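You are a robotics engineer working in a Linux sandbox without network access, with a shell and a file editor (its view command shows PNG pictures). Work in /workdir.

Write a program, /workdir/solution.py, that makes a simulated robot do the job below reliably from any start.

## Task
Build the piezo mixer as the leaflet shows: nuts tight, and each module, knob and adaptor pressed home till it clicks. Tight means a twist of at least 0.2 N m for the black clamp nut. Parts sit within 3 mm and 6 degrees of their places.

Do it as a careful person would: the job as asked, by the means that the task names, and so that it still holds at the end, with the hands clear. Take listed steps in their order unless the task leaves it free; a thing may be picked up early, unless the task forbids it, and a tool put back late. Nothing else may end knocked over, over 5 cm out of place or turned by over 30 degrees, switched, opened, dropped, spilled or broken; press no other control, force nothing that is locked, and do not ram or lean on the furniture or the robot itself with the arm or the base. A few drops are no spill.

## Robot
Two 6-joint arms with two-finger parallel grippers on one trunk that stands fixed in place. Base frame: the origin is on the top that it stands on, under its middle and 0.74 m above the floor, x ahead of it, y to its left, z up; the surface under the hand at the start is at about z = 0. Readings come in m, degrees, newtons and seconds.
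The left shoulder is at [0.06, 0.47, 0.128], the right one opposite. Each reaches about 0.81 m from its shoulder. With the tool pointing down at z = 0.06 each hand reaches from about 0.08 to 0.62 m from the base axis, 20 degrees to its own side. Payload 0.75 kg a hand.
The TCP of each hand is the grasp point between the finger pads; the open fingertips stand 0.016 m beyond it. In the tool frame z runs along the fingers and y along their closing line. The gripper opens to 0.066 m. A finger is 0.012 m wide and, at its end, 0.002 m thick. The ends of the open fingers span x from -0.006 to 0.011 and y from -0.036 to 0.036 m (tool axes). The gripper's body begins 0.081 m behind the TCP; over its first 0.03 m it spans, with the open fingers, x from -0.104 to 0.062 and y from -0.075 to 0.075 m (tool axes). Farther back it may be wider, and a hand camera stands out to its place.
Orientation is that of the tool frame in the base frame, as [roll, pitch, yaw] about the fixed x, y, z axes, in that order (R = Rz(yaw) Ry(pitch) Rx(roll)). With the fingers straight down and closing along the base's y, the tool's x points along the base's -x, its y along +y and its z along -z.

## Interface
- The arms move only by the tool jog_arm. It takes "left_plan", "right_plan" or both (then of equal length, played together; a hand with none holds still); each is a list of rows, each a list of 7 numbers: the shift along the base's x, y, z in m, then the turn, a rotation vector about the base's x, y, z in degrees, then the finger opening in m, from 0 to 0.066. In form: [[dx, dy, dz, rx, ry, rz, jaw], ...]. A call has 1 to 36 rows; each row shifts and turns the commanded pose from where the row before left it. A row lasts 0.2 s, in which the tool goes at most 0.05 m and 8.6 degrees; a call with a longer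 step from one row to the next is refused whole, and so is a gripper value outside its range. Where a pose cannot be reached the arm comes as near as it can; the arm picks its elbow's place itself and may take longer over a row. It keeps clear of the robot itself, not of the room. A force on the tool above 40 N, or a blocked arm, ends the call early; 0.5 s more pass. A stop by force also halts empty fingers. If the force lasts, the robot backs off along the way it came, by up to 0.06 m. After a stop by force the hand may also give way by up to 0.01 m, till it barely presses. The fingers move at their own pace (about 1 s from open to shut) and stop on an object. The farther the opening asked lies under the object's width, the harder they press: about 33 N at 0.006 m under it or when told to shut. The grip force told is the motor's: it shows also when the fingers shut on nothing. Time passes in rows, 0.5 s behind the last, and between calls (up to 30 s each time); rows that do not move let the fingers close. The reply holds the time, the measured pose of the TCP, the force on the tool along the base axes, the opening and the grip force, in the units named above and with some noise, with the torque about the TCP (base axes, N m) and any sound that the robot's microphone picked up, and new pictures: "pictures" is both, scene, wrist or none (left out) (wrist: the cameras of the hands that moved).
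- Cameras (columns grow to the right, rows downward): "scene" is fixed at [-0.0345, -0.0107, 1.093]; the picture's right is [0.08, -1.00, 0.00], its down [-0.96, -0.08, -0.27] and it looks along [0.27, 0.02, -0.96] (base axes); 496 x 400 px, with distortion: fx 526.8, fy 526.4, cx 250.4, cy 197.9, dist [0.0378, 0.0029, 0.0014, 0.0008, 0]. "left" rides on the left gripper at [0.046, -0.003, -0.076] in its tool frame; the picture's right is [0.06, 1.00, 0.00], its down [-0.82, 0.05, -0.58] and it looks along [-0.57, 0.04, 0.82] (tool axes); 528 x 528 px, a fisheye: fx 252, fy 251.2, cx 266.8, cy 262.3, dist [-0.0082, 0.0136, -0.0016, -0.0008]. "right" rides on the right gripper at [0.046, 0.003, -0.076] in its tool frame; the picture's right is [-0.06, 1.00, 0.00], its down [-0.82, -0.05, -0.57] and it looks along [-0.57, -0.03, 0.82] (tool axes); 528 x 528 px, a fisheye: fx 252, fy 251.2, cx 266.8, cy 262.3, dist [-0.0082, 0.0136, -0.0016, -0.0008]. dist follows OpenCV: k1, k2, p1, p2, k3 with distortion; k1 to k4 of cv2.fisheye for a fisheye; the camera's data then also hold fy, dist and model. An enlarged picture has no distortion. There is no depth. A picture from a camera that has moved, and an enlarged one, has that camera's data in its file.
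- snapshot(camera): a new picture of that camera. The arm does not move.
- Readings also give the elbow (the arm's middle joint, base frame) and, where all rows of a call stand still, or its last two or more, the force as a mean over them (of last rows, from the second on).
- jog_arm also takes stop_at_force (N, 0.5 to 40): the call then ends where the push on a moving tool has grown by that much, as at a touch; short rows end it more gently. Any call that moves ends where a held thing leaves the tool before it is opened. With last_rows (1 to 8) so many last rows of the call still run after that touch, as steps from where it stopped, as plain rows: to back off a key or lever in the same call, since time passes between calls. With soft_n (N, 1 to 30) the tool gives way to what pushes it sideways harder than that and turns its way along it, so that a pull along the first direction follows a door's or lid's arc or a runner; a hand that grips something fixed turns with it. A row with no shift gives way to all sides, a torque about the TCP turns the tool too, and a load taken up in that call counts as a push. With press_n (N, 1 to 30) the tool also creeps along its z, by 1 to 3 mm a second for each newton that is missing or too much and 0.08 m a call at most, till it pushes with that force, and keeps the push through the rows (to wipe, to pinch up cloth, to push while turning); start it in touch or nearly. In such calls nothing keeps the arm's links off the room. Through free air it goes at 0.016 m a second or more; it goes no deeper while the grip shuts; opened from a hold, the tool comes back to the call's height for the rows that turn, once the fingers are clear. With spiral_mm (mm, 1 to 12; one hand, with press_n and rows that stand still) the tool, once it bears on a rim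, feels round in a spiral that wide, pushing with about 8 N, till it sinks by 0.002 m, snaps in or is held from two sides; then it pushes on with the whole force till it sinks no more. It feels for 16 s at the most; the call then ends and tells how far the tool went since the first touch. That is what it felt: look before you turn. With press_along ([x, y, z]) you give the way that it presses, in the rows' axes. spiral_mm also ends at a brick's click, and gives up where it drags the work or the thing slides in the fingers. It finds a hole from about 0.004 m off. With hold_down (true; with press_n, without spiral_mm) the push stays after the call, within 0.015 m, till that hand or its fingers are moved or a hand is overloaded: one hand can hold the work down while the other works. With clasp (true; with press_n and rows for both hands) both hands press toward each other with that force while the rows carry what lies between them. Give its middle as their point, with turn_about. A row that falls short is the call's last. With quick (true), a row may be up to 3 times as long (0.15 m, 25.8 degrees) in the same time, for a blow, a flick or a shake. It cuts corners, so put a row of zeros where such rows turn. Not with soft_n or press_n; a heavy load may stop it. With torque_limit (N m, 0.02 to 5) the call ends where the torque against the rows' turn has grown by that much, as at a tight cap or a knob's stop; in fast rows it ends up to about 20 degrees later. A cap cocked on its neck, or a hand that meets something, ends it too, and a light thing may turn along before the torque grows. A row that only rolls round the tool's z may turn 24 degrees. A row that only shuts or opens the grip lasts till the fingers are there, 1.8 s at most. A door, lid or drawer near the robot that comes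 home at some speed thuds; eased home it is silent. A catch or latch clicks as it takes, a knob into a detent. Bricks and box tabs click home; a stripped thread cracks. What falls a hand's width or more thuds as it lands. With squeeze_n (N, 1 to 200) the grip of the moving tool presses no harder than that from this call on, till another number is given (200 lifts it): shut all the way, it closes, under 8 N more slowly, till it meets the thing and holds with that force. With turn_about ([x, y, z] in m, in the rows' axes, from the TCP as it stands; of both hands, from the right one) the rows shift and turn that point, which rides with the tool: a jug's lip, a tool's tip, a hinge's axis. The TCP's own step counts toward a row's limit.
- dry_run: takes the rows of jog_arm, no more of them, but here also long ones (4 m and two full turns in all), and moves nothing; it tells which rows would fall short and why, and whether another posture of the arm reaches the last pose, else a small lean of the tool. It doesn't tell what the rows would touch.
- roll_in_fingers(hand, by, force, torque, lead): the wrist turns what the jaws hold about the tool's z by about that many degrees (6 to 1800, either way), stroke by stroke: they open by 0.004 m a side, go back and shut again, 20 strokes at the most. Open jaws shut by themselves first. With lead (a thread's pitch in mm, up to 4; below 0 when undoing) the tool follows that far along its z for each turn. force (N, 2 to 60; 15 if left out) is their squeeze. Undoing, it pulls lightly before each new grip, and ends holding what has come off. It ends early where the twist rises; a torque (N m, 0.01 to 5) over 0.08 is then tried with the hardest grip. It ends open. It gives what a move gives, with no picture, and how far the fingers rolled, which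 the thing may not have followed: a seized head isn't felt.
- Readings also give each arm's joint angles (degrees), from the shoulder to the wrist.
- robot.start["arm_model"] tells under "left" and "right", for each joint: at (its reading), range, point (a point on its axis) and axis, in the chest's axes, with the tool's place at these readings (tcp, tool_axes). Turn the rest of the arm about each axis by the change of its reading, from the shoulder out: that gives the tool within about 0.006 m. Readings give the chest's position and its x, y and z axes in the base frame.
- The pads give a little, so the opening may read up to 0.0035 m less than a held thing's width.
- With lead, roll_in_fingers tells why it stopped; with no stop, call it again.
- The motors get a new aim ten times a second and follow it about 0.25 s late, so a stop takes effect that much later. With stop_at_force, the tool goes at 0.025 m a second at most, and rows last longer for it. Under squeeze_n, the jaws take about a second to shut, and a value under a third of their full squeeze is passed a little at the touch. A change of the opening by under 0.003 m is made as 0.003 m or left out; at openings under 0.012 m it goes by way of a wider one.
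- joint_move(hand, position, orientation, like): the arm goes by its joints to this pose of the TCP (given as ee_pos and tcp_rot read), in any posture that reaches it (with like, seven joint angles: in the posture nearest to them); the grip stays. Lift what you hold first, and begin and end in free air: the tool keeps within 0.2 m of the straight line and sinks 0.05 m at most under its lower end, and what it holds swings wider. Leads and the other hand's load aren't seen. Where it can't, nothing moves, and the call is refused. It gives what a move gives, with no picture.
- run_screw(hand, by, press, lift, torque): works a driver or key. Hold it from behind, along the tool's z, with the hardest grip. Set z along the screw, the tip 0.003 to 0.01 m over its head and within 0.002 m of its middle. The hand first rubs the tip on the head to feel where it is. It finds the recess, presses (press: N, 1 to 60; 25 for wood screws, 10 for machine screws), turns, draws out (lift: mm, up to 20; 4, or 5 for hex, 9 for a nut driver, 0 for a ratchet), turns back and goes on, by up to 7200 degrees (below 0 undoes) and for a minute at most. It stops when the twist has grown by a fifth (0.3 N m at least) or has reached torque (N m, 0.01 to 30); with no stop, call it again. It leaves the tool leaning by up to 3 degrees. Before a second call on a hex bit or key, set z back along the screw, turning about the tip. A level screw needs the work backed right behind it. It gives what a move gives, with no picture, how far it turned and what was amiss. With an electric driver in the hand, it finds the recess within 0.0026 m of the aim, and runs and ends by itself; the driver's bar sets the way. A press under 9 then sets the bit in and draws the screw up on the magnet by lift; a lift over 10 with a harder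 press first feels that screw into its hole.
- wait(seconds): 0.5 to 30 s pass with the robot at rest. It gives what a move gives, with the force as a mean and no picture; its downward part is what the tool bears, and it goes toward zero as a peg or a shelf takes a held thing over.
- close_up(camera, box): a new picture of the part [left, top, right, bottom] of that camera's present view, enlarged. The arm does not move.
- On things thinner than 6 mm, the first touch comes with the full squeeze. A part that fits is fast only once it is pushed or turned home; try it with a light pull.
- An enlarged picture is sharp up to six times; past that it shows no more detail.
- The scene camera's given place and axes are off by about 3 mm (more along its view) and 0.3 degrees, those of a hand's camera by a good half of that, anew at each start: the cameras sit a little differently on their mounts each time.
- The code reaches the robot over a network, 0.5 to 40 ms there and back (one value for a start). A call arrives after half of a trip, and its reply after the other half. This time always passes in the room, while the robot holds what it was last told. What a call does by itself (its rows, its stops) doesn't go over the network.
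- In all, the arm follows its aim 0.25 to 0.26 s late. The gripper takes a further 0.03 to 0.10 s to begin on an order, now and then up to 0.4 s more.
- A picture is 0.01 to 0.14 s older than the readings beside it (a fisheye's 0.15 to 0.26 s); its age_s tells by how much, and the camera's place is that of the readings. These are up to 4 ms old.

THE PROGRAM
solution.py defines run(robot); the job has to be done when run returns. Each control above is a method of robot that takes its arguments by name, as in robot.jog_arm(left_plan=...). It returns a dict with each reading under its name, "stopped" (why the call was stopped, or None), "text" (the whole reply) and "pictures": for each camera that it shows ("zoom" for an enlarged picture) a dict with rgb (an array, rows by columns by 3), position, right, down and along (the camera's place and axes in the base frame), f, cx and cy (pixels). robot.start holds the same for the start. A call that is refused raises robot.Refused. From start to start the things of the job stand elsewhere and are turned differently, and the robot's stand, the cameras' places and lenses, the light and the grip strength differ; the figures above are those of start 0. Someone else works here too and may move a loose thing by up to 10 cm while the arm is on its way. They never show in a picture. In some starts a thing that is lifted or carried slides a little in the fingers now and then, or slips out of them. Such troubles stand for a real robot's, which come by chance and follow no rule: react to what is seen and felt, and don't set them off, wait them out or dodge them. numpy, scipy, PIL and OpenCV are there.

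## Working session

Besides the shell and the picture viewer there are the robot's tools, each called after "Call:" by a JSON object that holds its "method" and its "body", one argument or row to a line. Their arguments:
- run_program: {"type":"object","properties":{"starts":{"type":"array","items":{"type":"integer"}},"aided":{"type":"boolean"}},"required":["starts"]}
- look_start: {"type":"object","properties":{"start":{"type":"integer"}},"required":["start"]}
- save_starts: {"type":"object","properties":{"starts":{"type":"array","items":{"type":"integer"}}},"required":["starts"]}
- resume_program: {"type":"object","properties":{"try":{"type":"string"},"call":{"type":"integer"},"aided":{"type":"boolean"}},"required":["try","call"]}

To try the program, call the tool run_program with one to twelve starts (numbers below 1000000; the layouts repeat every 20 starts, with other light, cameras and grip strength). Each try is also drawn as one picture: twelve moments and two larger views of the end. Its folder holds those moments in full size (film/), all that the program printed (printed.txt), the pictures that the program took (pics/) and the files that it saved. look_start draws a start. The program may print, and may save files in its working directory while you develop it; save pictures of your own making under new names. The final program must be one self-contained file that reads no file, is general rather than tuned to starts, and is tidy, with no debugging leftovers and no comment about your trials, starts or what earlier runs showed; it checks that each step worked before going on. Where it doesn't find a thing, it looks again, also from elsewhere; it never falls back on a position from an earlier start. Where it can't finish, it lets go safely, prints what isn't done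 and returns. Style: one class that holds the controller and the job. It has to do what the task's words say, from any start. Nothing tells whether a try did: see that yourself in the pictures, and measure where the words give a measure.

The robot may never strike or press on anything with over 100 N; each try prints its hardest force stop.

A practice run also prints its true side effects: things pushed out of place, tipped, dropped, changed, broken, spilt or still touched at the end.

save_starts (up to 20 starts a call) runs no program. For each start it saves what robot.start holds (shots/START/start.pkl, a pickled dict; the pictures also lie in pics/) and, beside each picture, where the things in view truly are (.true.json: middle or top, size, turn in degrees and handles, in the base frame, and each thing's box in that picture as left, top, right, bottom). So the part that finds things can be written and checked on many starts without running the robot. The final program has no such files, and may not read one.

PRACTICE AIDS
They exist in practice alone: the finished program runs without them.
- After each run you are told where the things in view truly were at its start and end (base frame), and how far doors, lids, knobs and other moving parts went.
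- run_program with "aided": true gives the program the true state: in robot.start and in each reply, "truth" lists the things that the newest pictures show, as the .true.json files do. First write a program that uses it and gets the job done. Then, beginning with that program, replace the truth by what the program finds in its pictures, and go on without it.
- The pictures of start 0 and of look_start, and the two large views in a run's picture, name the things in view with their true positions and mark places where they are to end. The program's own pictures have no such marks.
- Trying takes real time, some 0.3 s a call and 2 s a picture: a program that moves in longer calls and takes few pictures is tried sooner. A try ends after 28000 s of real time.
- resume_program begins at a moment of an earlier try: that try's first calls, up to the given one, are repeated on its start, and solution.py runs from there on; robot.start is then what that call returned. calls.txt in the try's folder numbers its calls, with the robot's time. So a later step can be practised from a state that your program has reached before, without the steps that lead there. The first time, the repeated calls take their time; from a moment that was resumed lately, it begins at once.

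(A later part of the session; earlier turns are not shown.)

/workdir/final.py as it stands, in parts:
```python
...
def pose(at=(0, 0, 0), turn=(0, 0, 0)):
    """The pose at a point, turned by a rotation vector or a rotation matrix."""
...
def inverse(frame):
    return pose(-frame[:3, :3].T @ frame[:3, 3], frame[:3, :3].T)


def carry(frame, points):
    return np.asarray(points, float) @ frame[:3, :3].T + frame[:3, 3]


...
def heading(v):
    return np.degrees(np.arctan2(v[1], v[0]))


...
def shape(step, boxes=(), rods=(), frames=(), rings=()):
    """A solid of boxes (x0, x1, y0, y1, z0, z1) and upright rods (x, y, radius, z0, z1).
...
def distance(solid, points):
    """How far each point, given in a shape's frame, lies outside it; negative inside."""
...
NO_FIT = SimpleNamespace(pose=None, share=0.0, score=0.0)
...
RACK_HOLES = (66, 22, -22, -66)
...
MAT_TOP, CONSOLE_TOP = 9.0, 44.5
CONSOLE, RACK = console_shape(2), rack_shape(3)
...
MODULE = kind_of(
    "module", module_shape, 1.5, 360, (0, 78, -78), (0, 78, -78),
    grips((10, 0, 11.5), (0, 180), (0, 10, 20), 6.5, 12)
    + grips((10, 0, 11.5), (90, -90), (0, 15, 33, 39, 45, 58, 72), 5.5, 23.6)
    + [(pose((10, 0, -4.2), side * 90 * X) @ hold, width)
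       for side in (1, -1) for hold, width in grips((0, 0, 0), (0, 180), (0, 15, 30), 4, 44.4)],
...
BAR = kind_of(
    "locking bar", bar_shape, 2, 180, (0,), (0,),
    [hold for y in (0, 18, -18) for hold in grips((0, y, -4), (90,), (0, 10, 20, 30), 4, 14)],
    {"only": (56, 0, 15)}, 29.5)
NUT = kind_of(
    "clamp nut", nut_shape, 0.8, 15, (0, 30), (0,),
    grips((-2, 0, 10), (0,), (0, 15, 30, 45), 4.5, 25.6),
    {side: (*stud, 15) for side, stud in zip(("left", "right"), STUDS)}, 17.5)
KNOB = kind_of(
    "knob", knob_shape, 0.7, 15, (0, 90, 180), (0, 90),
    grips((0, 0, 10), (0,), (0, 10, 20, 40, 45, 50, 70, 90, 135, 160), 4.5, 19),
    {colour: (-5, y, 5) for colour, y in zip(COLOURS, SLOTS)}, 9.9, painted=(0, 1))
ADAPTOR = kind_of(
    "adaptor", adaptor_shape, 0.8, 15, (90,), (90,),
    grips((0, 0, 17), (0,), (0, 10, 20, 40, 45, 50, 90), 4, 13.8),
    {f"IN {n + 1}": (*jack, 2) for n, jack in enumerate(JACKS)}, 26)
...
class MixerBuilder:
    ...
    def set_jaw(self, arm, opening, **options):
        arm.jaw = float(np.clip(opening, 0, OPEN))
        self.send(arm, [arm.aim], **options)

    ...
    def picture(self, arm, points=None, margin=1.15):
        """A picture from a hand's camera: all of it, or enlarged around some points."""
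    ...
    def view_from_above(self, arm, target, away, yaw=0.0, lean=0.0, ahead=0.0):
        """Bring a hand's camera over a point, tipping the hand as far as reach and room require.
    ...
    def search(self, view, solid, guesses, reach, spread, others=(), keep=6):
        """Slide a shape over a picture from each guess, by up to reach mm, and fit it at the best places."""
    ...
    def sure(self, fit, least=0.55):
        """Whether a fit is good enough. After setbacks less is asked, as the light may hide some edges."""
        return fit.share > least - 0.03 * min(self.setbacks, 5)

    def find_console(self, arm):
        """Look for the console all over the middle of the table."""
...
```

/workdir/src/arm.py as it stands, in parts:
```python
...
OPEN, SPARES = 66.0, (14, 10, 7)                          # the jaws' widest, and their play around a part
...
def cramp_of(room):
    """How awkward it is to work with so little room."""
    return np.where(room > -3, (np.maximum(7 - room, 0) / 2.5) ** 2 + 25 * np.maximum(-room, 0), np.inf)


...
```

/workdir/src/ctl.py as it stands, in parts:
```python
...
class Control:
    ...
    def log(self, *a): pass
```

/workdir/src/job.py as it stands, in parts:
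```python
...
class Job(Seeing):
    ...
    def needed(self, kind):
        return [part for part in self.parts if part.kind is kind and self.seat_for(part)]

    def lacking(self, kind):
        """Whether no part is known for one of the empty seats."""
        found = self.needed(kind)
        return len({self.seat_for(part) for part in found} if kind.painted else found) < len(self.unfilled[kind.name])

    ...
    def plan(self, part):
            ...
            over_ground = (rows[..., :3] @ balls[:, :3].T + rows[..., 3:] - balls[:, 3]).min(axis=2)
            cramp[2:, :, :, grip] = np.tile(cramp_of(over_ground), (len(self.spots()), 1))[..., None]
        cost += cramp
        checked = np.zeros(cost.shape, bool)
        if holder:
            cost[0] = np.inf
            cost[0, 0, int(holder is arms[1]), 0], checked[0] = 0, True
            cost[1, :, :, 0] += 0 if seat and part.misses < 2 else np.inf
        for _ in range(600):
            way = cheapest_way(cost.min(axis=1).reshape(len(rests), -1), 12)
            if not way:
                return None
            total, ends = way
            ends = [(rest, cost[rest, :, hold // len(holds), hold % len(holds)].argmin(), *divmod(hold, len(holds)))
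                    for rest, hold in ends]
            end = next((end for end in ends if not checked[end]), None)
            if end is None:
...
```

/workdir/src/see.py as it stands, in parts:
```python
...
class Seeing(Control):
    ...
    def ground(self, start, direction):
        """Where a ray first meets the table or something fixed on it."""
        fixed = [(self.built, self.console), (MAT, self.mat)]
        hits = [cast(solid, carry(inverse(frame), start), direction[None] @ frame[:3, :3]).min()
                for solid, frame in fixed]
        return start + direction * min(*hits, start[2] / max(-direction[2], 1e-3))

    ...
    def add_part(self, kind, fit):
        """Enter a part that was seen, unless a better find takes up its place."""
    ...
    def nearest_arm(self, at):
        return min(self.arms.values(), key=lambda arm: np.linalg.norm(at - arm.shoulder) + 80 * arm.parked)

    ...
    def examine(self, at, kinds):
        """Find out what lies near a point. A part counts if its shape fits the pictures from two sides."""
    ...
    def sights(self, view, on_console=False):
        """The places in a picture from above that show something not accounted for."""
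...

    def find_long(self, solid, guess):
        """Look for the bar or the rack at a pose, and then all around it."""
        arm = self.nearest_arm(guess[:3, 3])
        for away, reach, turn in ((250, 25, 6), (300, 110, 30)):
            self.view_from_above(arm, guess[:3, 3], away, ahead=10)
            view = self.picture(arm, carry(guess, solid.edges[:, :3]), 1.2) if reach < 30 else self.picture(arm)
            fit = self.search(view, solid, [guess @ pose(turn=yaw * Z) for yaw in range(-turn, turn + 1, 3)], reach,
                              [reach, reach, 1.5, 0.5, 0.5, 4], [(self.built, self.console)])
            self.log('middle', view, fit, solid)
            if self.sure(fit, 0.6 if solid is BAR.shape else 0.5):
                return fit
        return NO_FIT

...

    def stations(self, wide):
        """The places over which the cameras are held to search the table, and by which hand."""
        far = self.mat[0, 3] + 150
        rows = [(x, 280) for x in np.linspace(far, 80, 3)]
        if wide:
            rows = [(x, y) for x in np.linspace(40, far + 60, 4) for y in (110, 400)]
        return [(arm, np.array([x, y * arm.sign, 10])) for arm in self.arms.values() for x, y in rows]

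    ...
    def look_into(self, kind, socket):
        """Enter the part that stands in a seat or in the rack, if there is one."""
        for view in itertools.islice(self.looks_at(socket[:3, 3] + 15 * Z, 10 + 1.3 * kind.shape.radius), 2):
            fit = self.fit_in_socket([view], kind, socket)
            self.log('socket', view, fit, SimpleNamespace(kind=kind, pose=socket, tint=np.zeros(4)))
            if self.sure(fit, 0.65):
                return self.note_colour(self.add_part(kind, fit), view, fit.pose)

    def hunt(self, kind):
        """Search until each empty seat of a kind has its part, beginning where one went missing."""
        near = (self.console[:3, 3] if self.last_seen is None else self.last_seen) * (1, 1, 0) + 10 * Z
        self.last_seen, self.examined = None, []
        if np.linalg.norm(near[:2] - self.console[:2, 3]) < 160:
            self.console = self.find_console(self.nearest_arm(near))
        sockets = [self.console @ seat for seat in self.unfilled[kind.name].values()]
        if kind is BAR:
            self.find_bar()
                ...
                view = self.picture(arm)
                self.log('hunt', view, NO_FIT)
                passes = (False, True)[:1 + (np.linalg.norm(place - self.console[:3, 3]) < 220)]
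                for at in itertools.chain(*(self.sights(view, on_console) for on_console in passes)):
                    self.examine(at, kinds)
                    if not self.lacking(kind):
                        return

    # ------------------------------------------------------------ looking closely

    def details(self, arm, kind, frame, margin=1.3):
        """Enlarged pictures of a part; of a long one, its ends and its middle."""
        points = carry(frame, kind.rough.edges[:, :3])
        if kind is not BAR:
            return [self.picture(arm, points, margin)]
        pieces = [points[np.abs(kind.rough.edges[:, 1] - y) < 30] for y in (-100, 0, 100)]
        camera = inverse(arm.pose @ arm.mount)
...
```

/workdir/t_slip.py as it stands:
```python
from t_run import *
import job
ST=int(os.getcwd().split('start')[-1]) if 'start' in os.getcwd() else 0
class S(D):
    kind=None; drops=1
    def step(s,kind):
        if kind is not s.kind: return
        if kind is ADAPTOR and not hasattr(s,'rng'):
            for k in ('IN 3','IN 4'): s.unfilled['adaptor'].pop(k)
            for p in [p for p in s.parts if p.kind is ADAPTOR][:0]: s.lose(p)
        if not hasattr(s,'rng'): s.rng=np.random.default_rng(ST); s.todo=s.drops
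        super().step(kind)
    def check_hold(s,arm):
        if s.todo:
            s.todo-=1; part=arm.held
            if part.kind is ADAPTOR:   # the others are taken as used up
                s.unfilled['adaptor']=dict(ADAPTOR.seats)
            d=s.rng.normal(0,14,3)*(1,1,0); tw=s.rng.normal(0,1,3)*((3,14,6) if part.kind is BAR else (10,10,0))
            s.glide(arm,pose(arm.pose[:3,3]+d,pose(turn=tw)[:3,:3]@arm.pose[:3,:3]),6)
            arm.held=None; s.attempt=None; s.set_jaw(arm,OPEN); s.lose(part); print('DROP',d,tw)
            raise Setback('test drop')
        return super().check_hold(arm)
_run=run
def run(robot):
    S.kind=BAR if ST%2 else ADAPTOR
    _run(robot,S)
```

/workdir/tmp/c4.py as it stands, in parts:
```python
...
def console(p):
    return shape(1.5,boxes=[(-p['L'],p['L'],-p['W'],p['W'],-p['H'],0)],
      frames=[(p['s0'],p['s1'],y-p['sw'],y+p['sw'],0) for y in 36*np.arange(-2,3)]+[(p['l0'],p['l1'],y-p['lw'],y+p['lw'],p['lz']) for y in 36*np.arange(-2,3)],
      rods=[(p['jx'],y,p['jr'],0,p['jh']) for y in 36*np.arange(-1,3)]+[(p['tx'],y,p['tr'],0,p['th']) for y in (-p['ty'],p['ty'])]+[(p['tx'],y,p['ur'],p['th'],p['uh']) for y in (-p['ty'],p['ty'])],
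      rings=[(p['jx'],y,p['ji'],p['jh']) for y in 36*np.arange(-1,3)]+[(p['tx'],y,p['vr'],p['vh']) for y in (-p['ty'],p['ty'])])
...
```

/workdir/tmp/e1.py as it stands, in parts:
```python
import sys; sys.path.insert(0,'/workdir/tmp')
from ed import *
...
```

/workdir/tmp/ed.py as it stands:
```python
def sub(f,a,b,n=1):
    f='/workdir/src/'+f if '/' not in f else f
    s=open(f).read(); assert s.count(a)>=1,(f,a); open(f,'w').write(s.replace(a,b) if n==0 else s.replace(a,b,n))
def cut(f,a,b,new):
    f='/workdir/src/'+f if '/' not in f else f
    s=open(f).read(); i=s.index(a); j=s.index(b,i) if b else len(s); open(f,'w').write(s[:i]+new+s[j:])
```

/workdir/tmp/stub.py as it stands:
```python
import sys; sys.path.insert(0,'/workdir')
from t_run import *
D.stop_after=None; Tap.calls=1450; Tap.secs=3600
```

```bash
cd /workdir && cat > tmp/e2.py <<'EOF'
import sys; sys.path.insert(0,'/workdir/tmp')
from ed import *
sub('arm.py',"np.where(room > -3,","np.where(room > -10,")
sub('job.py',"for _ in range(600):","for _ in range(1500):")
cut('see.py','    def find_long(self','    def stations(self','''    def find_long(self, solid, guess, tops):
        """Look for the bar or the rack at a pose, then all around it, and then closely where it seems to be."""
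        arm, best = self.nearest_arm(guess[:3, 3]), NO_FIT
        for away, reach, turn in ((250, 25, 6), (300, 110, 30), (250, 15, 3)):
            self.view_from_above(arm, guess[:3, 3], away, ahead=10)
            view = self.picture(arm, carry(guess, solid.edges[:, :3]), 1.2) if reach < 30 else self.picture(arm)
            guesses = [pose((*guess[:2, 3], top), (heading(guess[:3, 0]) + yaw) * Z)
                       for top in tops for yaw in range(-turn, turn + 1, 3)]
            fit = self.search(view, solid, guesses, reach, [reach, reach, 1.5, 1, 0.5, 4], [(self.built, self.console)],
                              6 * len(tops))
            self.log('middle', view, fit, solid)
            if reach < 30:
                best = max(best, fit, key=lambda fit: fit.share)
            elif fit.share:
                guess = fit.pose
            if best.share > 0.68:
                break
        return best if self.sure(best, 0.62) else NO_FIT

    def find_bar(self):
        """Find the bar behind the console: on its supports, on the mat or on the table."""
        fit = self.find_long(BAR.shape, self.console @ pose((124, 0, -17.5)), (MAT_TOP + 18, MAT_TOP + 12, 12))
        if fit.share:
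            self.add_part(BAR, fit)

    def find_rack(self):
        """Find the rack; the adaptors that are known to stand in it go with it."""
        fit = self.find_long(RACK, self.rack, (MAT_TOP + 28,))
        if fit.share:
            for part in self.parts:
                if part.kind is ADAPTOR and distance(RACK, carry(inverse(self.rack), [part.pose[:3, 3]]))[0] < 4:
                    part.pose = fit.pose @ inverse(self.rack) @ part.pose
            self.rack = fit.pose

''')
cut('see.py','    def hunt(self','    # ------------------------------------------------------------ looking closely','''    def leads(self, kind, near):
        """Places at which a missing part may lie, from the likeliest on.

        Right beside other things a part does not stand out, so the ground around a point is gone over in any case.
        """
        by_distance = lambda places: sorted(places, key=lambda place: np.linalg.norm(place[1] - near))
        places = [(self.nearest_arm(near), near), *by_distance(self.stations(False)), *by_distance(self.stations(True))]
        for arm, place in places:
            if self.view_from_above(arm, place, 300, (0, 40, -40)[self.setbacks % 3]):
                self.set_jaw(arm, OPEN)
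                view = self.picture(arm)
                self.log('hunt', view, NO_FIT)
                yield from self.sights(view)
                if place is near:
                    for dx, dy in itertools.product((0, 1, -1), repeat=2):
                        yield self.ground(near + (8 + kind.shape.radius) * np.array([dx, dy, 0]) + 100 * Z, -Z)
                if np.linalg.norm(place - self.console[:3, 3]) < 220:
                    yield from self.sights(view, on_console=True)

    def hunt(self, kind):
        """Search until each empty seat of a kind has its part, beginning where one went missing."""
        near = (self.console[:3, 3] if self.last_seen is None else self.last_seen) * (1, 1, 0) + 10 * Z
        self.last_seen, self.examined = None, []
        if np.linalg.norm(near[:2] - self.console[:2, 3]) < 160:
            self.console = self.find_console(self.nearest_arm(near))
        sockets = [self.console @ seat for seat in self.unfilled[kind.name].values()]
        if kind is BAR:
            self.find_bar()
        if kind is ADAPTOR:
            self.find_rack()
            sockets += [self.rack @ pose(y * Y) for y in RACK_HOLES]
        for socket in sorted(sockets, key=lambda socket: np.linalg.norm(socket[:3, 3] - near)):
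            close = np.linalg.norm(socket[:2, 3] - near[:2]) < 20 + 40 * self.setbacks
            taken = any(np.linalg.norm((part.pose - socket)[:2, 3]) < 6 for part in self.needed(kind))
            if close and not taken and self.lacking(kind):
                self.look_into(kind, socket)
        kinds = [kind] + [other for other in (MODULE, KNOB, NUT) if other is not kind and self.unfilled[other.name]]
        for at in self.leads(kind, near) if self.lacking(kind) else ():
            self.examine(at, kinds)
            if not self.lacking(kind):
                break

''')
EOF
python tmp/e2.py && sed -i 's/S.kind=BAR if ST%2 else ADAPTOR/S.kind=BAR/; s/s.rng.normal(0,14,3)/s.rng.normal(0,18,3)/' t_slip.py && cat > solution.py <<'EOF'
import sys; sys.path.insert(0,'/workdir')
from t_slip import *
Tap.calls=420; Tap.secs=1300
EOF
python -c "import solution"; python build.py
```

```text
1723 lines; longest 131
```

Call:
{"method": "run_program", "body": {
  "starts": [221,223,224,229,230,232,237,234],
  "aided": true
}}

```text
start 221: the program ran to its end; ended at 588 s after 214 calls; force stops 0; side effects: none; picture: runs/042_start221/film.png
truly, at the start (base frame, m): locking bar middle [0.398, 0.01, 0.021], turned -90.0 degrees; red module middle [0.365, 0.334, 0.025], turned 104.0 degrees; yellow module middle [0.321, -0.155, 0.032], turned -94.0 degrees; green module middle [0.32, 0.245, 0.032], turned -88.0 degrees; blue module middle [0.321, -0.22, 0.032], turned -90.0 degrees; white module middle [0.342, 0.175, 0.025], turned -79.0 degrees; red gain knob middle [0.251, 0.202, 0.018], turned -157.0 degrees; yellow gain knob middle [0.265, 0.287, 0.018], turned 91.0 degrees; green gain knob middle [0.121, -0.194, 0.018], turned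 -93.0 degrees; blue gain knob middle [0.13, 0.275, 0.018], turned 21.0 degrees; white master knob middle [0.189, -0.202, 0.018], turned 99.0 degrees; gold jack adaptor middle [0.149, 0.076, 0.041], turned -88.0 degrees; gold jack adaptor middle [0.149, 0.032, 0.041], turned -89.0 degrees; gold jack adaptor middle [0.149, -0.012, 0.041], turned -91.0 degrees; gold jack adaptor middle [0.149, -0.056, 0.041], turned -91.0 degrees; black clamp nut middle [0.411, -0.274, 0.016], turned 110.0 degrees
truly, at the end (base frame, m): locking bar middle [0.32, 0.018, 0.055], turned -86.0 degrees; red module middle [0.365, 0.334, 0.025], turned 104.0 degrees; yellow module middle [0.32, -0.155, 0.032], turned -94.0 degrees; green module middle [0.32, 0.245, 0.032], turned -88.0 degrees; blue module middle [0.32, -0.22, 0.032], turned -90.0 degrees; white module middle [0.342, 0.175, 0.025], turned -79.0 degrees; red gain knob middle [0.251, 0.202, 0.018], turned -157.0 degrees; yellow gain knob middle [0.265, 0.287, 0.018], turned 91.0 degrees; green gain knob middle [0.121, -0.194, 0.018], turned -93.0 degrees; blue gain knob middle [0.13, 0.275, 0.018], turned 21.0 degrees; white master knob middle [0.189, -0.202, 0.018], turned 99.0 degrees; gold jack adaptor middle [0.149, 0.076, 0.041], turned -88.0 degrees; gold jack adaptor middle [0.149, 0.032, 0.041], turned -89.0 degrees; gold jack adaptor middle [0.149, -0.012, 0.041], turned -91.0 degrees; gold jack adaptor middle [0.149, -0.056, 0.041], turned -91.0 degrees; black clamp nut middle [0.411, -0.274, 0.016], turned 110.0 degrees
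Trying again: test drop.
Trying again: the fingers met something on their way to the locking bar.
Trying again: the left hand stopped: out of reach.
Not done: module (red, yellow, green, blue, white); clamp nut (left, right); knob (red, yellow, green, blue, white); adaptor (IN 1, IN 2, IN 3, IN 4)
end calls 214 t 588 cpu 71 rss 166 left {'module': ['red', 'yellow', 'green', 'blue', 'white'], 'clamp nut': ['left', 'right'], 'knob': ['red', 'yellow', 'green', 'blue', 'white'], 'adaptor': ['IN 1', 'IN 2', 'IN 3', 'IN 4']}

start 223: the program ran to its end; ended at 884 s after 325 calls; force stops 0; side effects: none; picture: runs/042_start223/film.png
truly, at the start (base frame, m): locking bar middle [0.498, -0.04, 0.021], turned -90.0 degrees; red module middle [0.461, 0.283, 0.025], turned 43.0 degrees; yellow module middle [0.421, -0.205, 0.032], turned -94.0 degrees; green module middle [0.42, 0.195, 0.032], turned -88.0 degrees; blue module middle [0.491, -0.313, 0.025], turned -67.0 degrees; white module middle [0.42, 0.13, 0.032], turned -86.0 degrees; red gain knob middle [0.298, 0.141, 0.018], turned 58.0 degrees; yellow gain knob middle [0.161, 0.232, 0.009], turned -79.0 degrees; green gain knob middle [0.26, -0.438, 0.009], turned 114.0 degrees; blue gain knob middle [0.274, 0.259, 0.018], turned 125.0 degrees; white master knob middle [0.257, -0.308, 0.018], turned 118.0 degrees; gold jack adaptor middle [0.249, 0.026, 0.041], turned -88.0 degrees; gold jack adaptor middle [0.249, -0.018, 0.041], turned -89.0 degrees; gold jack adaptor middle [0.249, -0.062, 0.041], turned -91.0 degrees; gold jack adaptor middle [0.249, -0.106, 0.041], turned -91.0 degrees; black clamp nut middle [0.51, -0.217, 0.016], turned -16.0 degrees
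truly, at the end (base frame, m): locking bar middle [0.429, -0.042, 0.055], turned -91.0 degrees; red module middle [0.461, 0.283, 0.025], turned 43.0 degrees; yellow module middle [0.42, -0.205, 0.032], turned -94.0 degrees; green module middle [0.42, 0.195, 0.032], turned -88.0 degrees; blue module middle [0.493, -0.314, 0.025], turned -65.0 degrees; white module middle [0.42, 0.13, 0.032], turned -86.0 degrees; red gain knob middle [0.298, 0.141, 0.018], turned 58.0 degrees; yellow gain knob middle [0.161, 0.232, 0.009], turned -79.0 degrees; green gain knob middle [0.26, -0.438, 0.009], turned 114.0 degrees; blue gain knob middle [0.274, 0.259, 0.018], turned 125.0 degrees; white master knob middle [0.257, -0.308, 0.018], turned 118.0 degrees; gold jack adaptor middle [0.249, 0.026, 0.041], turned -88.0 degrees; gold jack adaptor middle [0.249, -0.018, 0.041], turned -89.0 degrees; gold jack adaptor middle [0.249, -0.062, 0.041], turned -91.0 degrees; gold jack adaptor middle [0.249, -0.106, 0.041], turned -91.0 degrees; black clamp nut middle [0.51, -0.217, 0.016], turned -16.0 degrees
Trying again: test drop.
Trying again: the fingers met something on their way to the locking bar.
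Trying again: the fingers met something on their way to the locking bar.
Trying again: the fingers met something on their way to the locking bar.
Trying again: no hand can get at the locking bar.
Trying again: the fingers met something on their way to the locking bar.
Not done: module (red, yellow, green, blue, white); clamp nut (left, right); knob (red, yellow, green, blue, white); adaptor (IN 1, IN 2, IN 3, IN 4)
end calls 325 t 884 cpu 116 rss 179 left {'module': ['red', 'yellow', 'green', 'blue', 'white'], 'clamp nut': ['left', 'right'], 'knob': ['red', 'yellow', 'green', 'blue', 'white'], 'adaptor': ['IN 1', 'IN 2', 'IN 3', 'IN 4']}

start 224: the program ran to its end; ended at 1301 s after 384 calls; force stops 0; side effects: none; picture: runs/042_start224/film.png
truly, at the start (base frame, m): locking bar middle [0.448, -0.04, 0.021], turned -90.0 degrees; red module middle [0.426, 0.324, 0.016], turned 80.0 degrees; yellow module middle [0.371, -0.205, 0.032], turned -94.0 degrees; green module middle [0.37, 0.195, 0.032], turned -88.0 degrees; blue module middle [0.371, -0.27, 0.032], turned -90.0 degrees; white module middle [0.37, 0.13, 0.032], turned -86.0 degrees; red gain knob middle [0.255, 0.357, 0.009], turned 178.0 degrees; yellow gain knob middle [0.31, 0.324, 0.009], turned -54.0 degrees; green gain knob middle [0.192, -0.232, 0.018], turned -42.0 degrees; blue gain knob middle [0.221, 0.262, 0.018], turned 10.0 degrees; white master knob middle [0.335, -0.313, 0.018], turned 120.0 degrees; gold jack adaptor middle [0.199, 0.026, 0.041], turned -88.0 degrees; gold jack adaptor middle [0.199, -0.018, 0.041], turned -89.0 degrees; gold jack adaptor middle [0.199, -0.062, 0.041], turned -91.0 degrees; gold jack adaptor middle [0.199, -0.106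, 0.041], turned -91.0 degrees; black clamp nut middle [0.427, -0.344, 0.016], turned 59.0 degrees
truly, at the end (base frame, m): locking bar middle [0.417, -0.051, 0.016], turned -92.0 degrees; red module middle [0.426, 0.324, 0.016], turned 80.0 degrees; yellow module middle [0.371, -0.205, 0.032], turned -94.0 degrees; green module middle [0.37, 0.195, 0.032], turned -88.0 degrees; blue module middle [0.371, -0.27, 0.032], turned -90.0 degrees; white module middle [0.37, 0.13, 0.032], turned -86.0 degrees; red gain knob middle [0.255, 0.357, 0.009], turned 178.0 degrees; yellow gain knob middle [0.31, 0.324, 0.009], turned -54.0 degrees; green gain knob middle [0.192, -0.232, 0.018], turned -42.0 degrees; blue gain knob middle [0.221, 0.262, 0.018], turned 10.0 degrees; white master knob middle [0.335, -0.313, 0.018], turned 120.0 degrees; gold jack adaptor middle [0.199, 0.026, 0.041], turned -88.0 degrees; gold jack adaptor middle [0.199, -0.018, 0.041], turned -89.0 degrees; gold jack adaptor middle [0.199, -0.062, 0.041], turned -91.0 degrees; gold jack adaptor middle [0.199, -0.106, 0.041], turned -91.0 degrees; black clamp nut middle [0.427, -0.344, 0.016], turned 59.0 degrees
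Trying again: test drop.
Giving up: CAP
end calls 384 t 1301 cpu 217 rss 184 left {'module': ['red', 'yellow', 'green', 'blue', 'white'], 'locking bar': ['only'], 'clamp nut': ['left', 'right'], 'knob': ['red', 'yellow', 'green', 'blue', 'white'], 'adaptor': ['IN 1', 'IN 2', 'IN 3', 'IN 4']}

start 229: the program ran to its end; ended at 1304 s after 386 calls; force stops 0; side effects: none; picture: runs/042_start229/film.png
truly, at the start (base frame, m): locking bar middle [0.448, -0.04, 0.021], turned -90.0 degrees; red module middle [0.37, 0.26, 0.032], turned -86.0 degrees; yellow module middle [0.414, -0.243, 0.025], turned -4.0 degrees; green module middle [0.37, 0.195, 0.032], turned -88.0 degrees; blue module middle [0.377, -0.417, 0.016], turned 42.0 degrees; white module middle [0.413, 0.33, 0.016], turned -74.0 degrees; red gain knob middle [0.206, 0.174, 0.018], turned -174.0 degrees; yellow gain knob middle [0.33, 0.118, 0.018], turned -134.0 degrees; green gain knob middle [0.259, -0.422, 0.009], turned -134.0 degrees; blue gain knob middle [0.207, 0.356, 0.009], turned 169.0 degrees; white master knob middle [0.232, -0.269, 0.018], turned -166.0 degrees; gold jack adaptor middle [0.199, 0.026, 0.041], turned -88.0 degrees; gold jack adaptor middle [0.199, -0.018, 0.041], turned -89.0 degrees; gold jack adaptor middle [0.199, -0.062, 0.041], turned -91.0 degrees; gold jack adaptor middle [0.199, -0.106, 0.041], turned -91.0 degrees; black clamp nut middle [0.359, -0.216, 0.016], turned 42.0 degrees
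truly, at the end (base frame, m): locking bar middle [0.416, -0.045, 0.016], turned -86.0 degrees; red module middle [0.37, 0.26, 0.032], turned -86.0 degrees; yellow module middle [0.414, -0.243, 0.025], turned -4.0 degrees; green module middle [0.37, 0.195, 0.032], turned -88.0 degrees; blue module middle [0.377, -0.417, 0.016], turned 42.0 degrees; white module middle [0.413, 0.33, 0.016], turned -74.0 degrees; red gain knob middle [0.206, 0.174, 0.018], turned -174.0 degrees; yellow gain knob middle [0.33, 0.118, 0.018], turned -134.0 degrees; green gain knob middle [0.259, -0.422, 0.009], turned -134.0 degrees; blue gain knob middle [0.207, 0.356, 0.009], turned 169.0 degrees; white master knob middle [0.232, -0.269, 0.018], turned -166.0 degrees; gold jack adaptor middle [0.199, 0.026, 0.041], turned -88.0 degrees; gold jack adaptor middle [0.199, -0.018, 0.041], turned -89.0 degrees; gold jack adaptor middle [0.199, -0.062, 0.041], turned -91.0 degrees; gold jack adaptor middle [0.199, -0.106, 0.041], turned -91.0 degrees; black clamp nut middle [0.359, -0.216, 0.016], turned 42.0 degrees
Trying again: test drop.
Giving up: CAP
end calls 386 t 1304 cpu 214 rss 183 left {'module': ['red', 'yellow', 'green', 'blue', 'white'], 'locking bar': ['only'], 'clamp nut': ['left', 'right'], 'knob': ['red', 'yellow', 'green', 'blue', 'white'], 'adaptor': ['IN 1', 'IN 2', 'IN 3', 'IN 4']}

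start 230: the program ran to its end; ended at 1126 s after 396 calls; force stops 0; side effects: none; picture: runs/042_start230/film.png
truly, at the start (base frame, m): locking bar middle [0.398, 0.01, 0.021], turned -90.0 degrees; red module middle [0.312, 0.323, 0.025], turned -143.0 degrees; yellow module middle [0.321, -0.155, 0.032], turned -94.0 degrees; green module middle [0.32, 0.245, 0.032], turned -88.0 degrees; blue module middle [0.322, -0.291, 0.025], turned -13.0 degrees; white module middle [0.32, 0.18, 0.032], turned -86.0 degrees; red gain knob middle [0.148, 0.214, 0.018], turned 74.0 degrees; yellow gain knob middle [0.201, 0.229, 0.018], turned -77.0 degrees; green gain knob middle [0.186, -0.374, 0.009], turned 71.0 degrees; blue gain knob middle [0.05, 0.225, 0.009], turned 110.0 degrees; white master knob middle [0.234, -0.27, 0.018], turned -114.0 degrees; gold jack adaptor middle [0.149, 0.076, 0.041], turned -88.0 degrees; gold jack adaptor middle [0.149, 0.032, 0.041], turned -89.0 degrees; gold jack adaptor middle [0.149, -0.012, 0.041], turned -91.0 degrees; gold jack adaptor middle [0.149, -0.056, 0.041], turned -91.0 degrees; black clamp nut middle [0.408, -0.325, 0.016], turned 78.0 degrees
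truly, at the end (base frame, m): locking bar middle [0.434, 0.006, 0.006], turned -90.0 degrees; red module middle [0.312, 0.323, 0.025], turned -143.0 degrees; yellow module middle [0.321, -0.155, 0.032], turned -94.0 degrees; green module middle [0.32, 0.245, 0.032], turned -88.0 degrees; blue module middle [0.322, -0.291, 0.025], turned -13.0 degrees; white module middle [0.32, 0.18, 0.032], turned -86.0 degrees; red gain knob middle [0.148, 0.214, 0.018], turned 74.0 degrees; yellow gain knob middle [0.201, 0.229, 0.018], turned -77.0 degrees; green gain knob middle [0.186, -0.374, 0.009], turned 71.0 degrees; blue gain knob middle [0.05, 0.225, 0.009], turned 110.0 degrees; white master knob middle [0.234, -0.27, 0.018], turned -114.0 degrees; gold jack adaptor middle [0.149, 0.076, 0.041], turned -88.0 degrees; gold jack adaptor middle [0.149, 0.032, 0.041], turned -89.0 degrees; gold jack adaptor middle [0.149, -0.012, 0.041], turned -91.0 degrees; gold jack adaptor middle [0.149, -0.056, 0.041], turned -91.0 degrees; black clamp nut middle [0.408, -0.325, 0.016], turned 78.0 degrees
Trying again: test drop.
Trying again: the fingers met something on their way to the locking bar.
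Trying again: the fingers met something on their way to the locking bar.
Trying again: the fingers met something on their way to the locking bar.
Trying again: the fingers met something on their way to the locking bar.
Trying again: the fingers did not close well on the locking bar.
Trying again: the fingers did not close well on the locking bar.
Trying again: the fingers did not close well on the locking bar.
Trying again: the fingers did not close well on the locking bar.
Trying again: the fingers did not close well on the locking bar.
Trying again: the right hand stopped: out of reach.
Trying again: the fingers did not close well on the locking bar.
end calls 396 t 1126 cpu 123 rss 166 left {'module': ['red', 'yellow', 'green', 'blue', 'white'], 'locking bar': ['only'], 'clamp nut': ['left', 'right'], 'knob': ['red', 'yellow', 'green', 'blue', 'white'], 'adaptor': ['IN 1', 'IN 2', 'IN 3', 'IN 4']}

start 232: the program ran to its end; ended at 1301 s after 388 calls; force stops 0; side effects: none; picture: runs/042_start232/film.png
truly, at the start (base frame, m): locking bar middle [0.448, -0.04, 0.021], turned -90.0 degrees; red module middle [0.416, 0.34, 0.016], turned -149.0 degrees; yellow module middle [0.371, -0.205, 0.032], turned -94.0 degrees; green module middle [0.37, 0.195, 0.032], turned -88.0 degrees; blue module middle [0.396, -0.403, 0.016], turned -92.0 degrees; white module middle [0.37, 0.13, 0.032], turned -86.0 degrees; red gain knob middle [0.25, 0.119, 0.018], turned -176.0 degrees; yellow gain knob middle [0.175, 0.247, 0.018], turned -125.0 degrees; green gain knob middle [0.24, -0.291, 0.018], turned -120.0 degrees; blue gain knob middle [0.314, 0.364, 0.009], turned -179.0 degrees; white master knob middle [0.332, -0.322, 0.018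], turned 4.0 degrees; gold jack adaptor middle [0.199, 0.026, 0.041], turned -88.0 degrees; gold jack adaptor middle [0.199, -0.018, 0.041], turned -89.0 degrees; gold jack adaptor middle [0.199, -0.062, 0.041], turned -91.0 degrees; gold jack adaptor middle [0.199, -0.106, 0.041], turned -91.0 degrees; black clamp nut middle [0.405, -0.303, 0.016], turned 25.0 degrees
truly, at the end (base frame, m): locking bar middle [0.486, -0.032, 0.007], turned -91.0 degrees; red module middle [0.416, 0.34, 0.016], turned -149.0 degrees; yellow module middle [0.371, -0.205, 0.032], turned -94.0 degrees; green module middle [0.37, 0.195, 0.032], turned -88.0 degrees; blue module middle [0.396, -0.403, 0.016], turned -92.0 degrees; white module middle [0.37, 0.13, 0.032], turned -86.0 degrees; red gain knob middle [0.25, 0.119, 0.018], turned -176.0 degrees; yellow gain knob middle [0.175, 0.247, 0.018], turned -125.0 degrees; green gain knob middle [0.24, -0.291, 0.018], turned -120.0 degrees; blue gain knob middle [0.314, 0.364, 0.009], turned -179.0 degrees; white master knob middle [0.332, -0.322, 0.018], turned 4.0 degrees; gold jack adaptor middle [0.199, 0.026, 0.041], turned -88.0 degrees; gold jack adaptor middle [0.199, -0.018, 0.041], turned -89.0 degrees; gold jack adaptor middle [0.199, -0.062, 0.041], turned -91.0 degrees; gold jack adaptor middle [0.199, -0.106, 0.041], turned -91.0 degrees; black clamp nut middle [0.405, -0.303, 0.016], turned 25.0 degrees
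Trying again: test drop.
Giving up: CAP
end calls 388 t 1301 cpu 216 rss 184 left {'module': ['red', 'yellow', 'green', 'blue', 'white'], 'locking bar': ['only'], 'clamp nut': ['left', 'right'], 'knob': ['red', 'yellow', 'green', 'blue', 'white'], 'adaptor': ['IN 1', 'IN 2', 'IN 3', 'IN 4']}

start 237: the program ran to its end; ended at 1303 s after 363 calls; force stops 0; side effects: none; picture: runs/042_start237/film.png
truly, at the start (base frame, m): locking bar middle [0.448, -0.04, 0.021], turned -90.0 degrees; red module middle [0.37, 0.26, 0.032], turned -86.0 degrees; yellow module middle [0.364, -0.243, 0.025], turned 0.0 degrees; green module middle [0.401, 0.346, 0.016], turned -127.0 degrees; blue module middle [0.473, -0.312, 0.025], turned -133.0 degrees; white module middle [0.356, 0.15, 0.025], turned -110.0 degrees; red gain knob middle [0.272, 0.337, 0.009], turned 104.0 degrees; yellow gain knob middle [0.261, 0.29, 0.018], turned -29.0 degrees; green gain knob middle [0.316, -0.329, 0.018], turned -173.0 degrees; blue gain knob middle [0.259, 0.23, 0.018], turned 23.0 degrees; white master knob middle [0.271, -0.35, 0.018], turned 127.0 degrees; gold jack adaptor middle [0.199, 0.026, 0.041], turned -88.0 degrees; gold jack adaptor middle [0.199, -0.018, 0.041], turned -89.0 degrees; gold jack adaptor middle [0.199, -0.062, 0.041], turned -91.0 degrees; gold jack adaptor middle [0.199, -0.106, 0.041], turned -91.0 degrees; black clamp nut middle [0.382, -0.371, 0.016], turned -124.0 degrees
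truly, at the end (base frame, m): locking bar middle [0.425, -0.053, 0.016], turned -91.0 degrees; red module middle [0.37, 0.26, 0.032], turned -86.0 degrees; yellow module middle [0.364, -0.243, 0.025], turned 0.0 degrees; green module middle [0.401, 0.346, 0.016], turned -127.0 degrees; blue module middle [0.473, -0.312, 0.025], turned -133.0 degrees; white module middle [0.356, 0.15, 0.025], turned -110.0 degrees; red gain knob middle [0.272, 0.337, 0.009], turned 104.0 degrees; yellow gain knob middle [0.261, 0.29, 0.018], turned -29.0 degrees; green gain knob middle [0.316, -0.329, 0.018], turned -173.0 degrees; blue gain knob middle [0.259, 0.23, 0.018], turned 23.0 degrees; white master knob middle [0.271, -0.35, 0.018], turned 127.0 degrees; gold jack adaptor middle [0.199, 0.026, 0.041], turned -88.0 degrees; gold jack adaptor middle [0.199, -0.018, 0.041], turned -89.0 degrees; gold jack adaptor middle [0.199, -0.062, 0.041], turned -91.0 degrees; gold jack adaptor middle [0.199, -0.106, 0.041], turned -91.0 degrees; black clamp nut middle [0.382, -0.371, 0.016], turned -124.0 degrees
Trying again: test drop.
Giving up: CAP
end calls 363 t 1303 cpu 206 rss 185 left {'module': ['red', 'yellow', 'green', 'blue', 'white'], 'locking bar': ['only'], 'clamp nut': ['left', 'right'], 'knob': ['red', 'yellow', 'green', 'blue', 'white'], 'adaptor': ['IN 1', 'IN 2', 'IN 3', 'IN 4']}

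start 234: the program ran to its end; ended at 607 s after 207 calls; force stops 0; side effects: none; picture: runs/042_start234/film.png
truly, at the start (base frame, m): locking bar middle [0.448, 0.01, 0.021], turned -90.0 degrees; red module middle [0.372, 0.384, 0.021], turned 152.0 degrees; yellow module middle [0.371, -0.155, 0.032], turned -94.0 degrees; green module middle [0.37, 0.245, 0.032], turned -88.0 degrees; blue module middle [0.371, -0.22, 0.032], turned -90.0 degrees; white module middle [0.37, 0.18, 0.032], turned -86.0 degrees; red gain knob middle [0.133, 0.225, 0.009], turned 91.0 degrees; yellow gain knob middle [0.203, 0.307, 0.018], turned -100.0 degrees; green gain knob middle [0.288, -0.195, 0.018], turned -70.0 degrees; blue gain knob middle [0.241, 0.224, 0.018], turned -49.0 degrees; white master knob middle [0.202, -0.28, 0.018], turned -128.0 degrees; gold jack adaptor middle [0.199, 0.076, 0.041], turned -88.0 degrees; gold jack adaptor middle [0.199, 0.032, 0.041], turned -89.0 degrees; gold jack adaptor middle [0.199, -0.012, 0.041], turned -91.0 degrees; gold jack adaptor middle [0.199, -0.056, 0.041], turned -91.0 degrees; black clamp nut middle [0.277, -0.153, 0.016], turned -114.0 degrees
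truly, at the end (base frame, m): locking bar middle [0.381, 0.01, 0.055], turned -90.0 degrees; red module middle [0.372, 0.384, 0.021], turned 152.0 degrees; yellow module middle [0.371, -0.155, 0.032], turned -94.0 degrees; green module middle [0.37, 0.245, 0.032], turned -88.0 degrees; blue module middle [0.371, -0.22, 0.032], turned -90.0 degrees; white module middle [0.37, 0.18, 0.032], turned -86.0 degrees; red gain knob middle [0.133, 0.225, 0.009], turned 91.0 degrees; yellow gain knob middle [0.203, 0.307, 0.018], turned -100.0 degrees; green gain knob middle [0.288, -0.195, 0.018], turned -70.0 degrees; blue gain knob middle [0.241, 0.224, 0.018], turned -49.0 degrees; white master knob middle [0.202, -0.28, 0.018], turned -128.0 degrees; gold jack adaptor middle [0.199, 0.076, 0.041], turned -88.0 degrees; gold jack adaptor middle [0.199, 0.032, 0.041], turned -89.0 degrees; gold jack adaptor middle [0.199, -0.012, 0.041], turned -91.0 degrees; gold jack adaptor middle [0.199, -0.056, 0.041], turned -91.0 degrees; black clamp nut middle [0.414, -0.308, 0.016], turned 88.0 degrees
Trying again: test drop.
Not done: module (red, yellow, green, blue, white); clamp nut (left, right); knob (red, yellow, green, blue, white); adaptor (IN 1, IN 2, IN 3, IN 4)
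end calls 207 t 607 cpu 70 rss 166 left {'module': ['red', 'yellow', 'green', 'blue', 'white'], 'clamp nut': ['left', 'right'], 'knob': ['red', 'yellow', 'green', 'blue', 'white'], 'adaptor': ['IN 1', 'IN 2', 'IN 3', 'IN 4']}
```

```bash
cd /workdir && cat solution.py && cp tmp/stub.py solution.py; for s in 224 229 232 237 230; do echo "== $s"; awk '/DROP/{f=1} f' runs/042_start$s/log.txt | grep -v "== check\|both\|look\|hunt\|socket" | sed 's/  */ /g; s/\[ /[/g' | cut -c1-130 | head -$([ $s = 230 ] && echo 16 || echo 6); done; python - <<'EOF'
import cv2,glob,numpy as np
ims=[]
for s in (224,229,232,237):
    f=sorted(glob.glob(f'/workdir/runs/042_start{s}/v*_middle.jpg'))[4]; ims.append(cv2.resize(cv2.imread(f),(440,440),interpolation=cv2.INTER_AREA))
cv2.imwrite('/workdir/tmp/m.png',np.hstack(ims))
EOF
```

```text
import sys; sys.path.insert(0,'/workdir')
from t_slip import *
Tap.calls=420; Tap.secs=1300
== 224
DROP [-5.66 -1.18 -0. ] [-4.2 7.43 -0.75]
Trying again: test drop.
[185] middle 0.43/58 [480.5 -23. 28.2] tilt 0 yaw 0 d 
[187] middle 0.51/99 [420.6 -55.1 21.1] tilt 0 yaw -1 d 
[189] middle 0.54/82 [415.7 -51.3 29.5] tilt 1 yaw -1 d 
[227] found clamp nut 0.71/37 [428.9 49.7 21.4] tilt 82 yaw -83 d 
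== 229
DROP [1.47 11.42 0. ] [1.02 6.57 10.86]
Trying again: test drop.
[182] middle 0.40/47 [478.9 -16.9 27.1] tilt 0 yaw -2 d 
[184] middle 0.58/113 [420.3 -44.5 20.2] tilt 0 yaw 5 d 
[186] middle 0.53/84 [419.3 -43. 21.7] tilt 0 yaw 4 d 
[201] found white knob 0.65/31 [421.3 -151.5 22.7] tilt 77 yaw 94 d 
== 232
DROP [19.84 9.13 -0. ] [-0.71 -27.74 1.71]
Trying again: test drop.
[210] middle 0.48/83 [482.5 -51.1 25.6] tilt 1 yaw 0 d 
[212] middle 0.66/224 [483.9 -29.9 24.6] tilt 1 yaw -0 d 
[214] middle 0.53/116 [482.8 -43.5 27.5] tilt 2 yaw 1 d 
[244] found white module 0.73/128 [503.7 55.6 17.5] tilt 59 yaw -90 d 
== 237
DROP [-20.32 8.77 0. ] [-1.01 19.3 -5.18]
Trying again: test drop.
[170] middle 0.51/95 [424.8 -49.7 22. ] tilt 1 yaw -1 d 
[172] middle 0.53/112 [496.3 -3.4 11.1] tilt 0 yaw -1 d 
[174] middle 0.46/73 [498.6 -15.5 20.5] tilt 1 yaw -1 d 
[197] found white knob 0.68/35 [415.8 -160.5 20.4] tilt 76 yaw 89 d 
== 230
DROP [1.79 -3.98 -0. ] [3.53 -5.57 -4.75]
Trying again: test drop.
[171] middle 0.62/179 [430.2 12.5 21.5] tilt 0 yaw -0 d 
[173] middle 0.63/189 [428.9 3.8 23. ] tilt 0 yaw -0 d 
[175] middle 0.83/445 [433.1 1.7 12.8] tilt 1 yaw -0 d 
[175] move locking bar left w14 tilt 11->10 cost 289 only
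[183] near locking bar 0.57/61 [433.3 -3.6 6.4] tilt 1 yaw -0 d [0.26 -5.25 -6.47 0.24 -0.33 0.02]
[188] at [-2.18 2.03 -12.51 -0.61 -0.45 -0.4 ] F [-6.4 8.7 16.7] gap 28.6
Trying again: the fingers met something on their way to the locking bar.
[194] middle 0.66/203 [432.1 -12.8 25.9] tilt 0 yaw -0 d 
[196] middle 0.65/194 [436. -13.9 12.1] tilt 0 yaw -0 d 
[198] middle 0.93/581 [436.7 1.2 11.5] tilt 1 yaw -0 d 
[198] move locking bar right w14 tilt 11->10 cost 283 only
[206] near locking bar 0.85/185 [436.8 2.9 11.1] tilt 1 yaw -0 d [0.14 1.77 -0.48 0.38 -0.01 -0.18]
[211] at [-1.6 0.09 -8.2 0.14 -0.65 0.03] F [-7. -8. 8.7] gap 28.3
Trying again: the fingers met something on their way to the locking bar.
```

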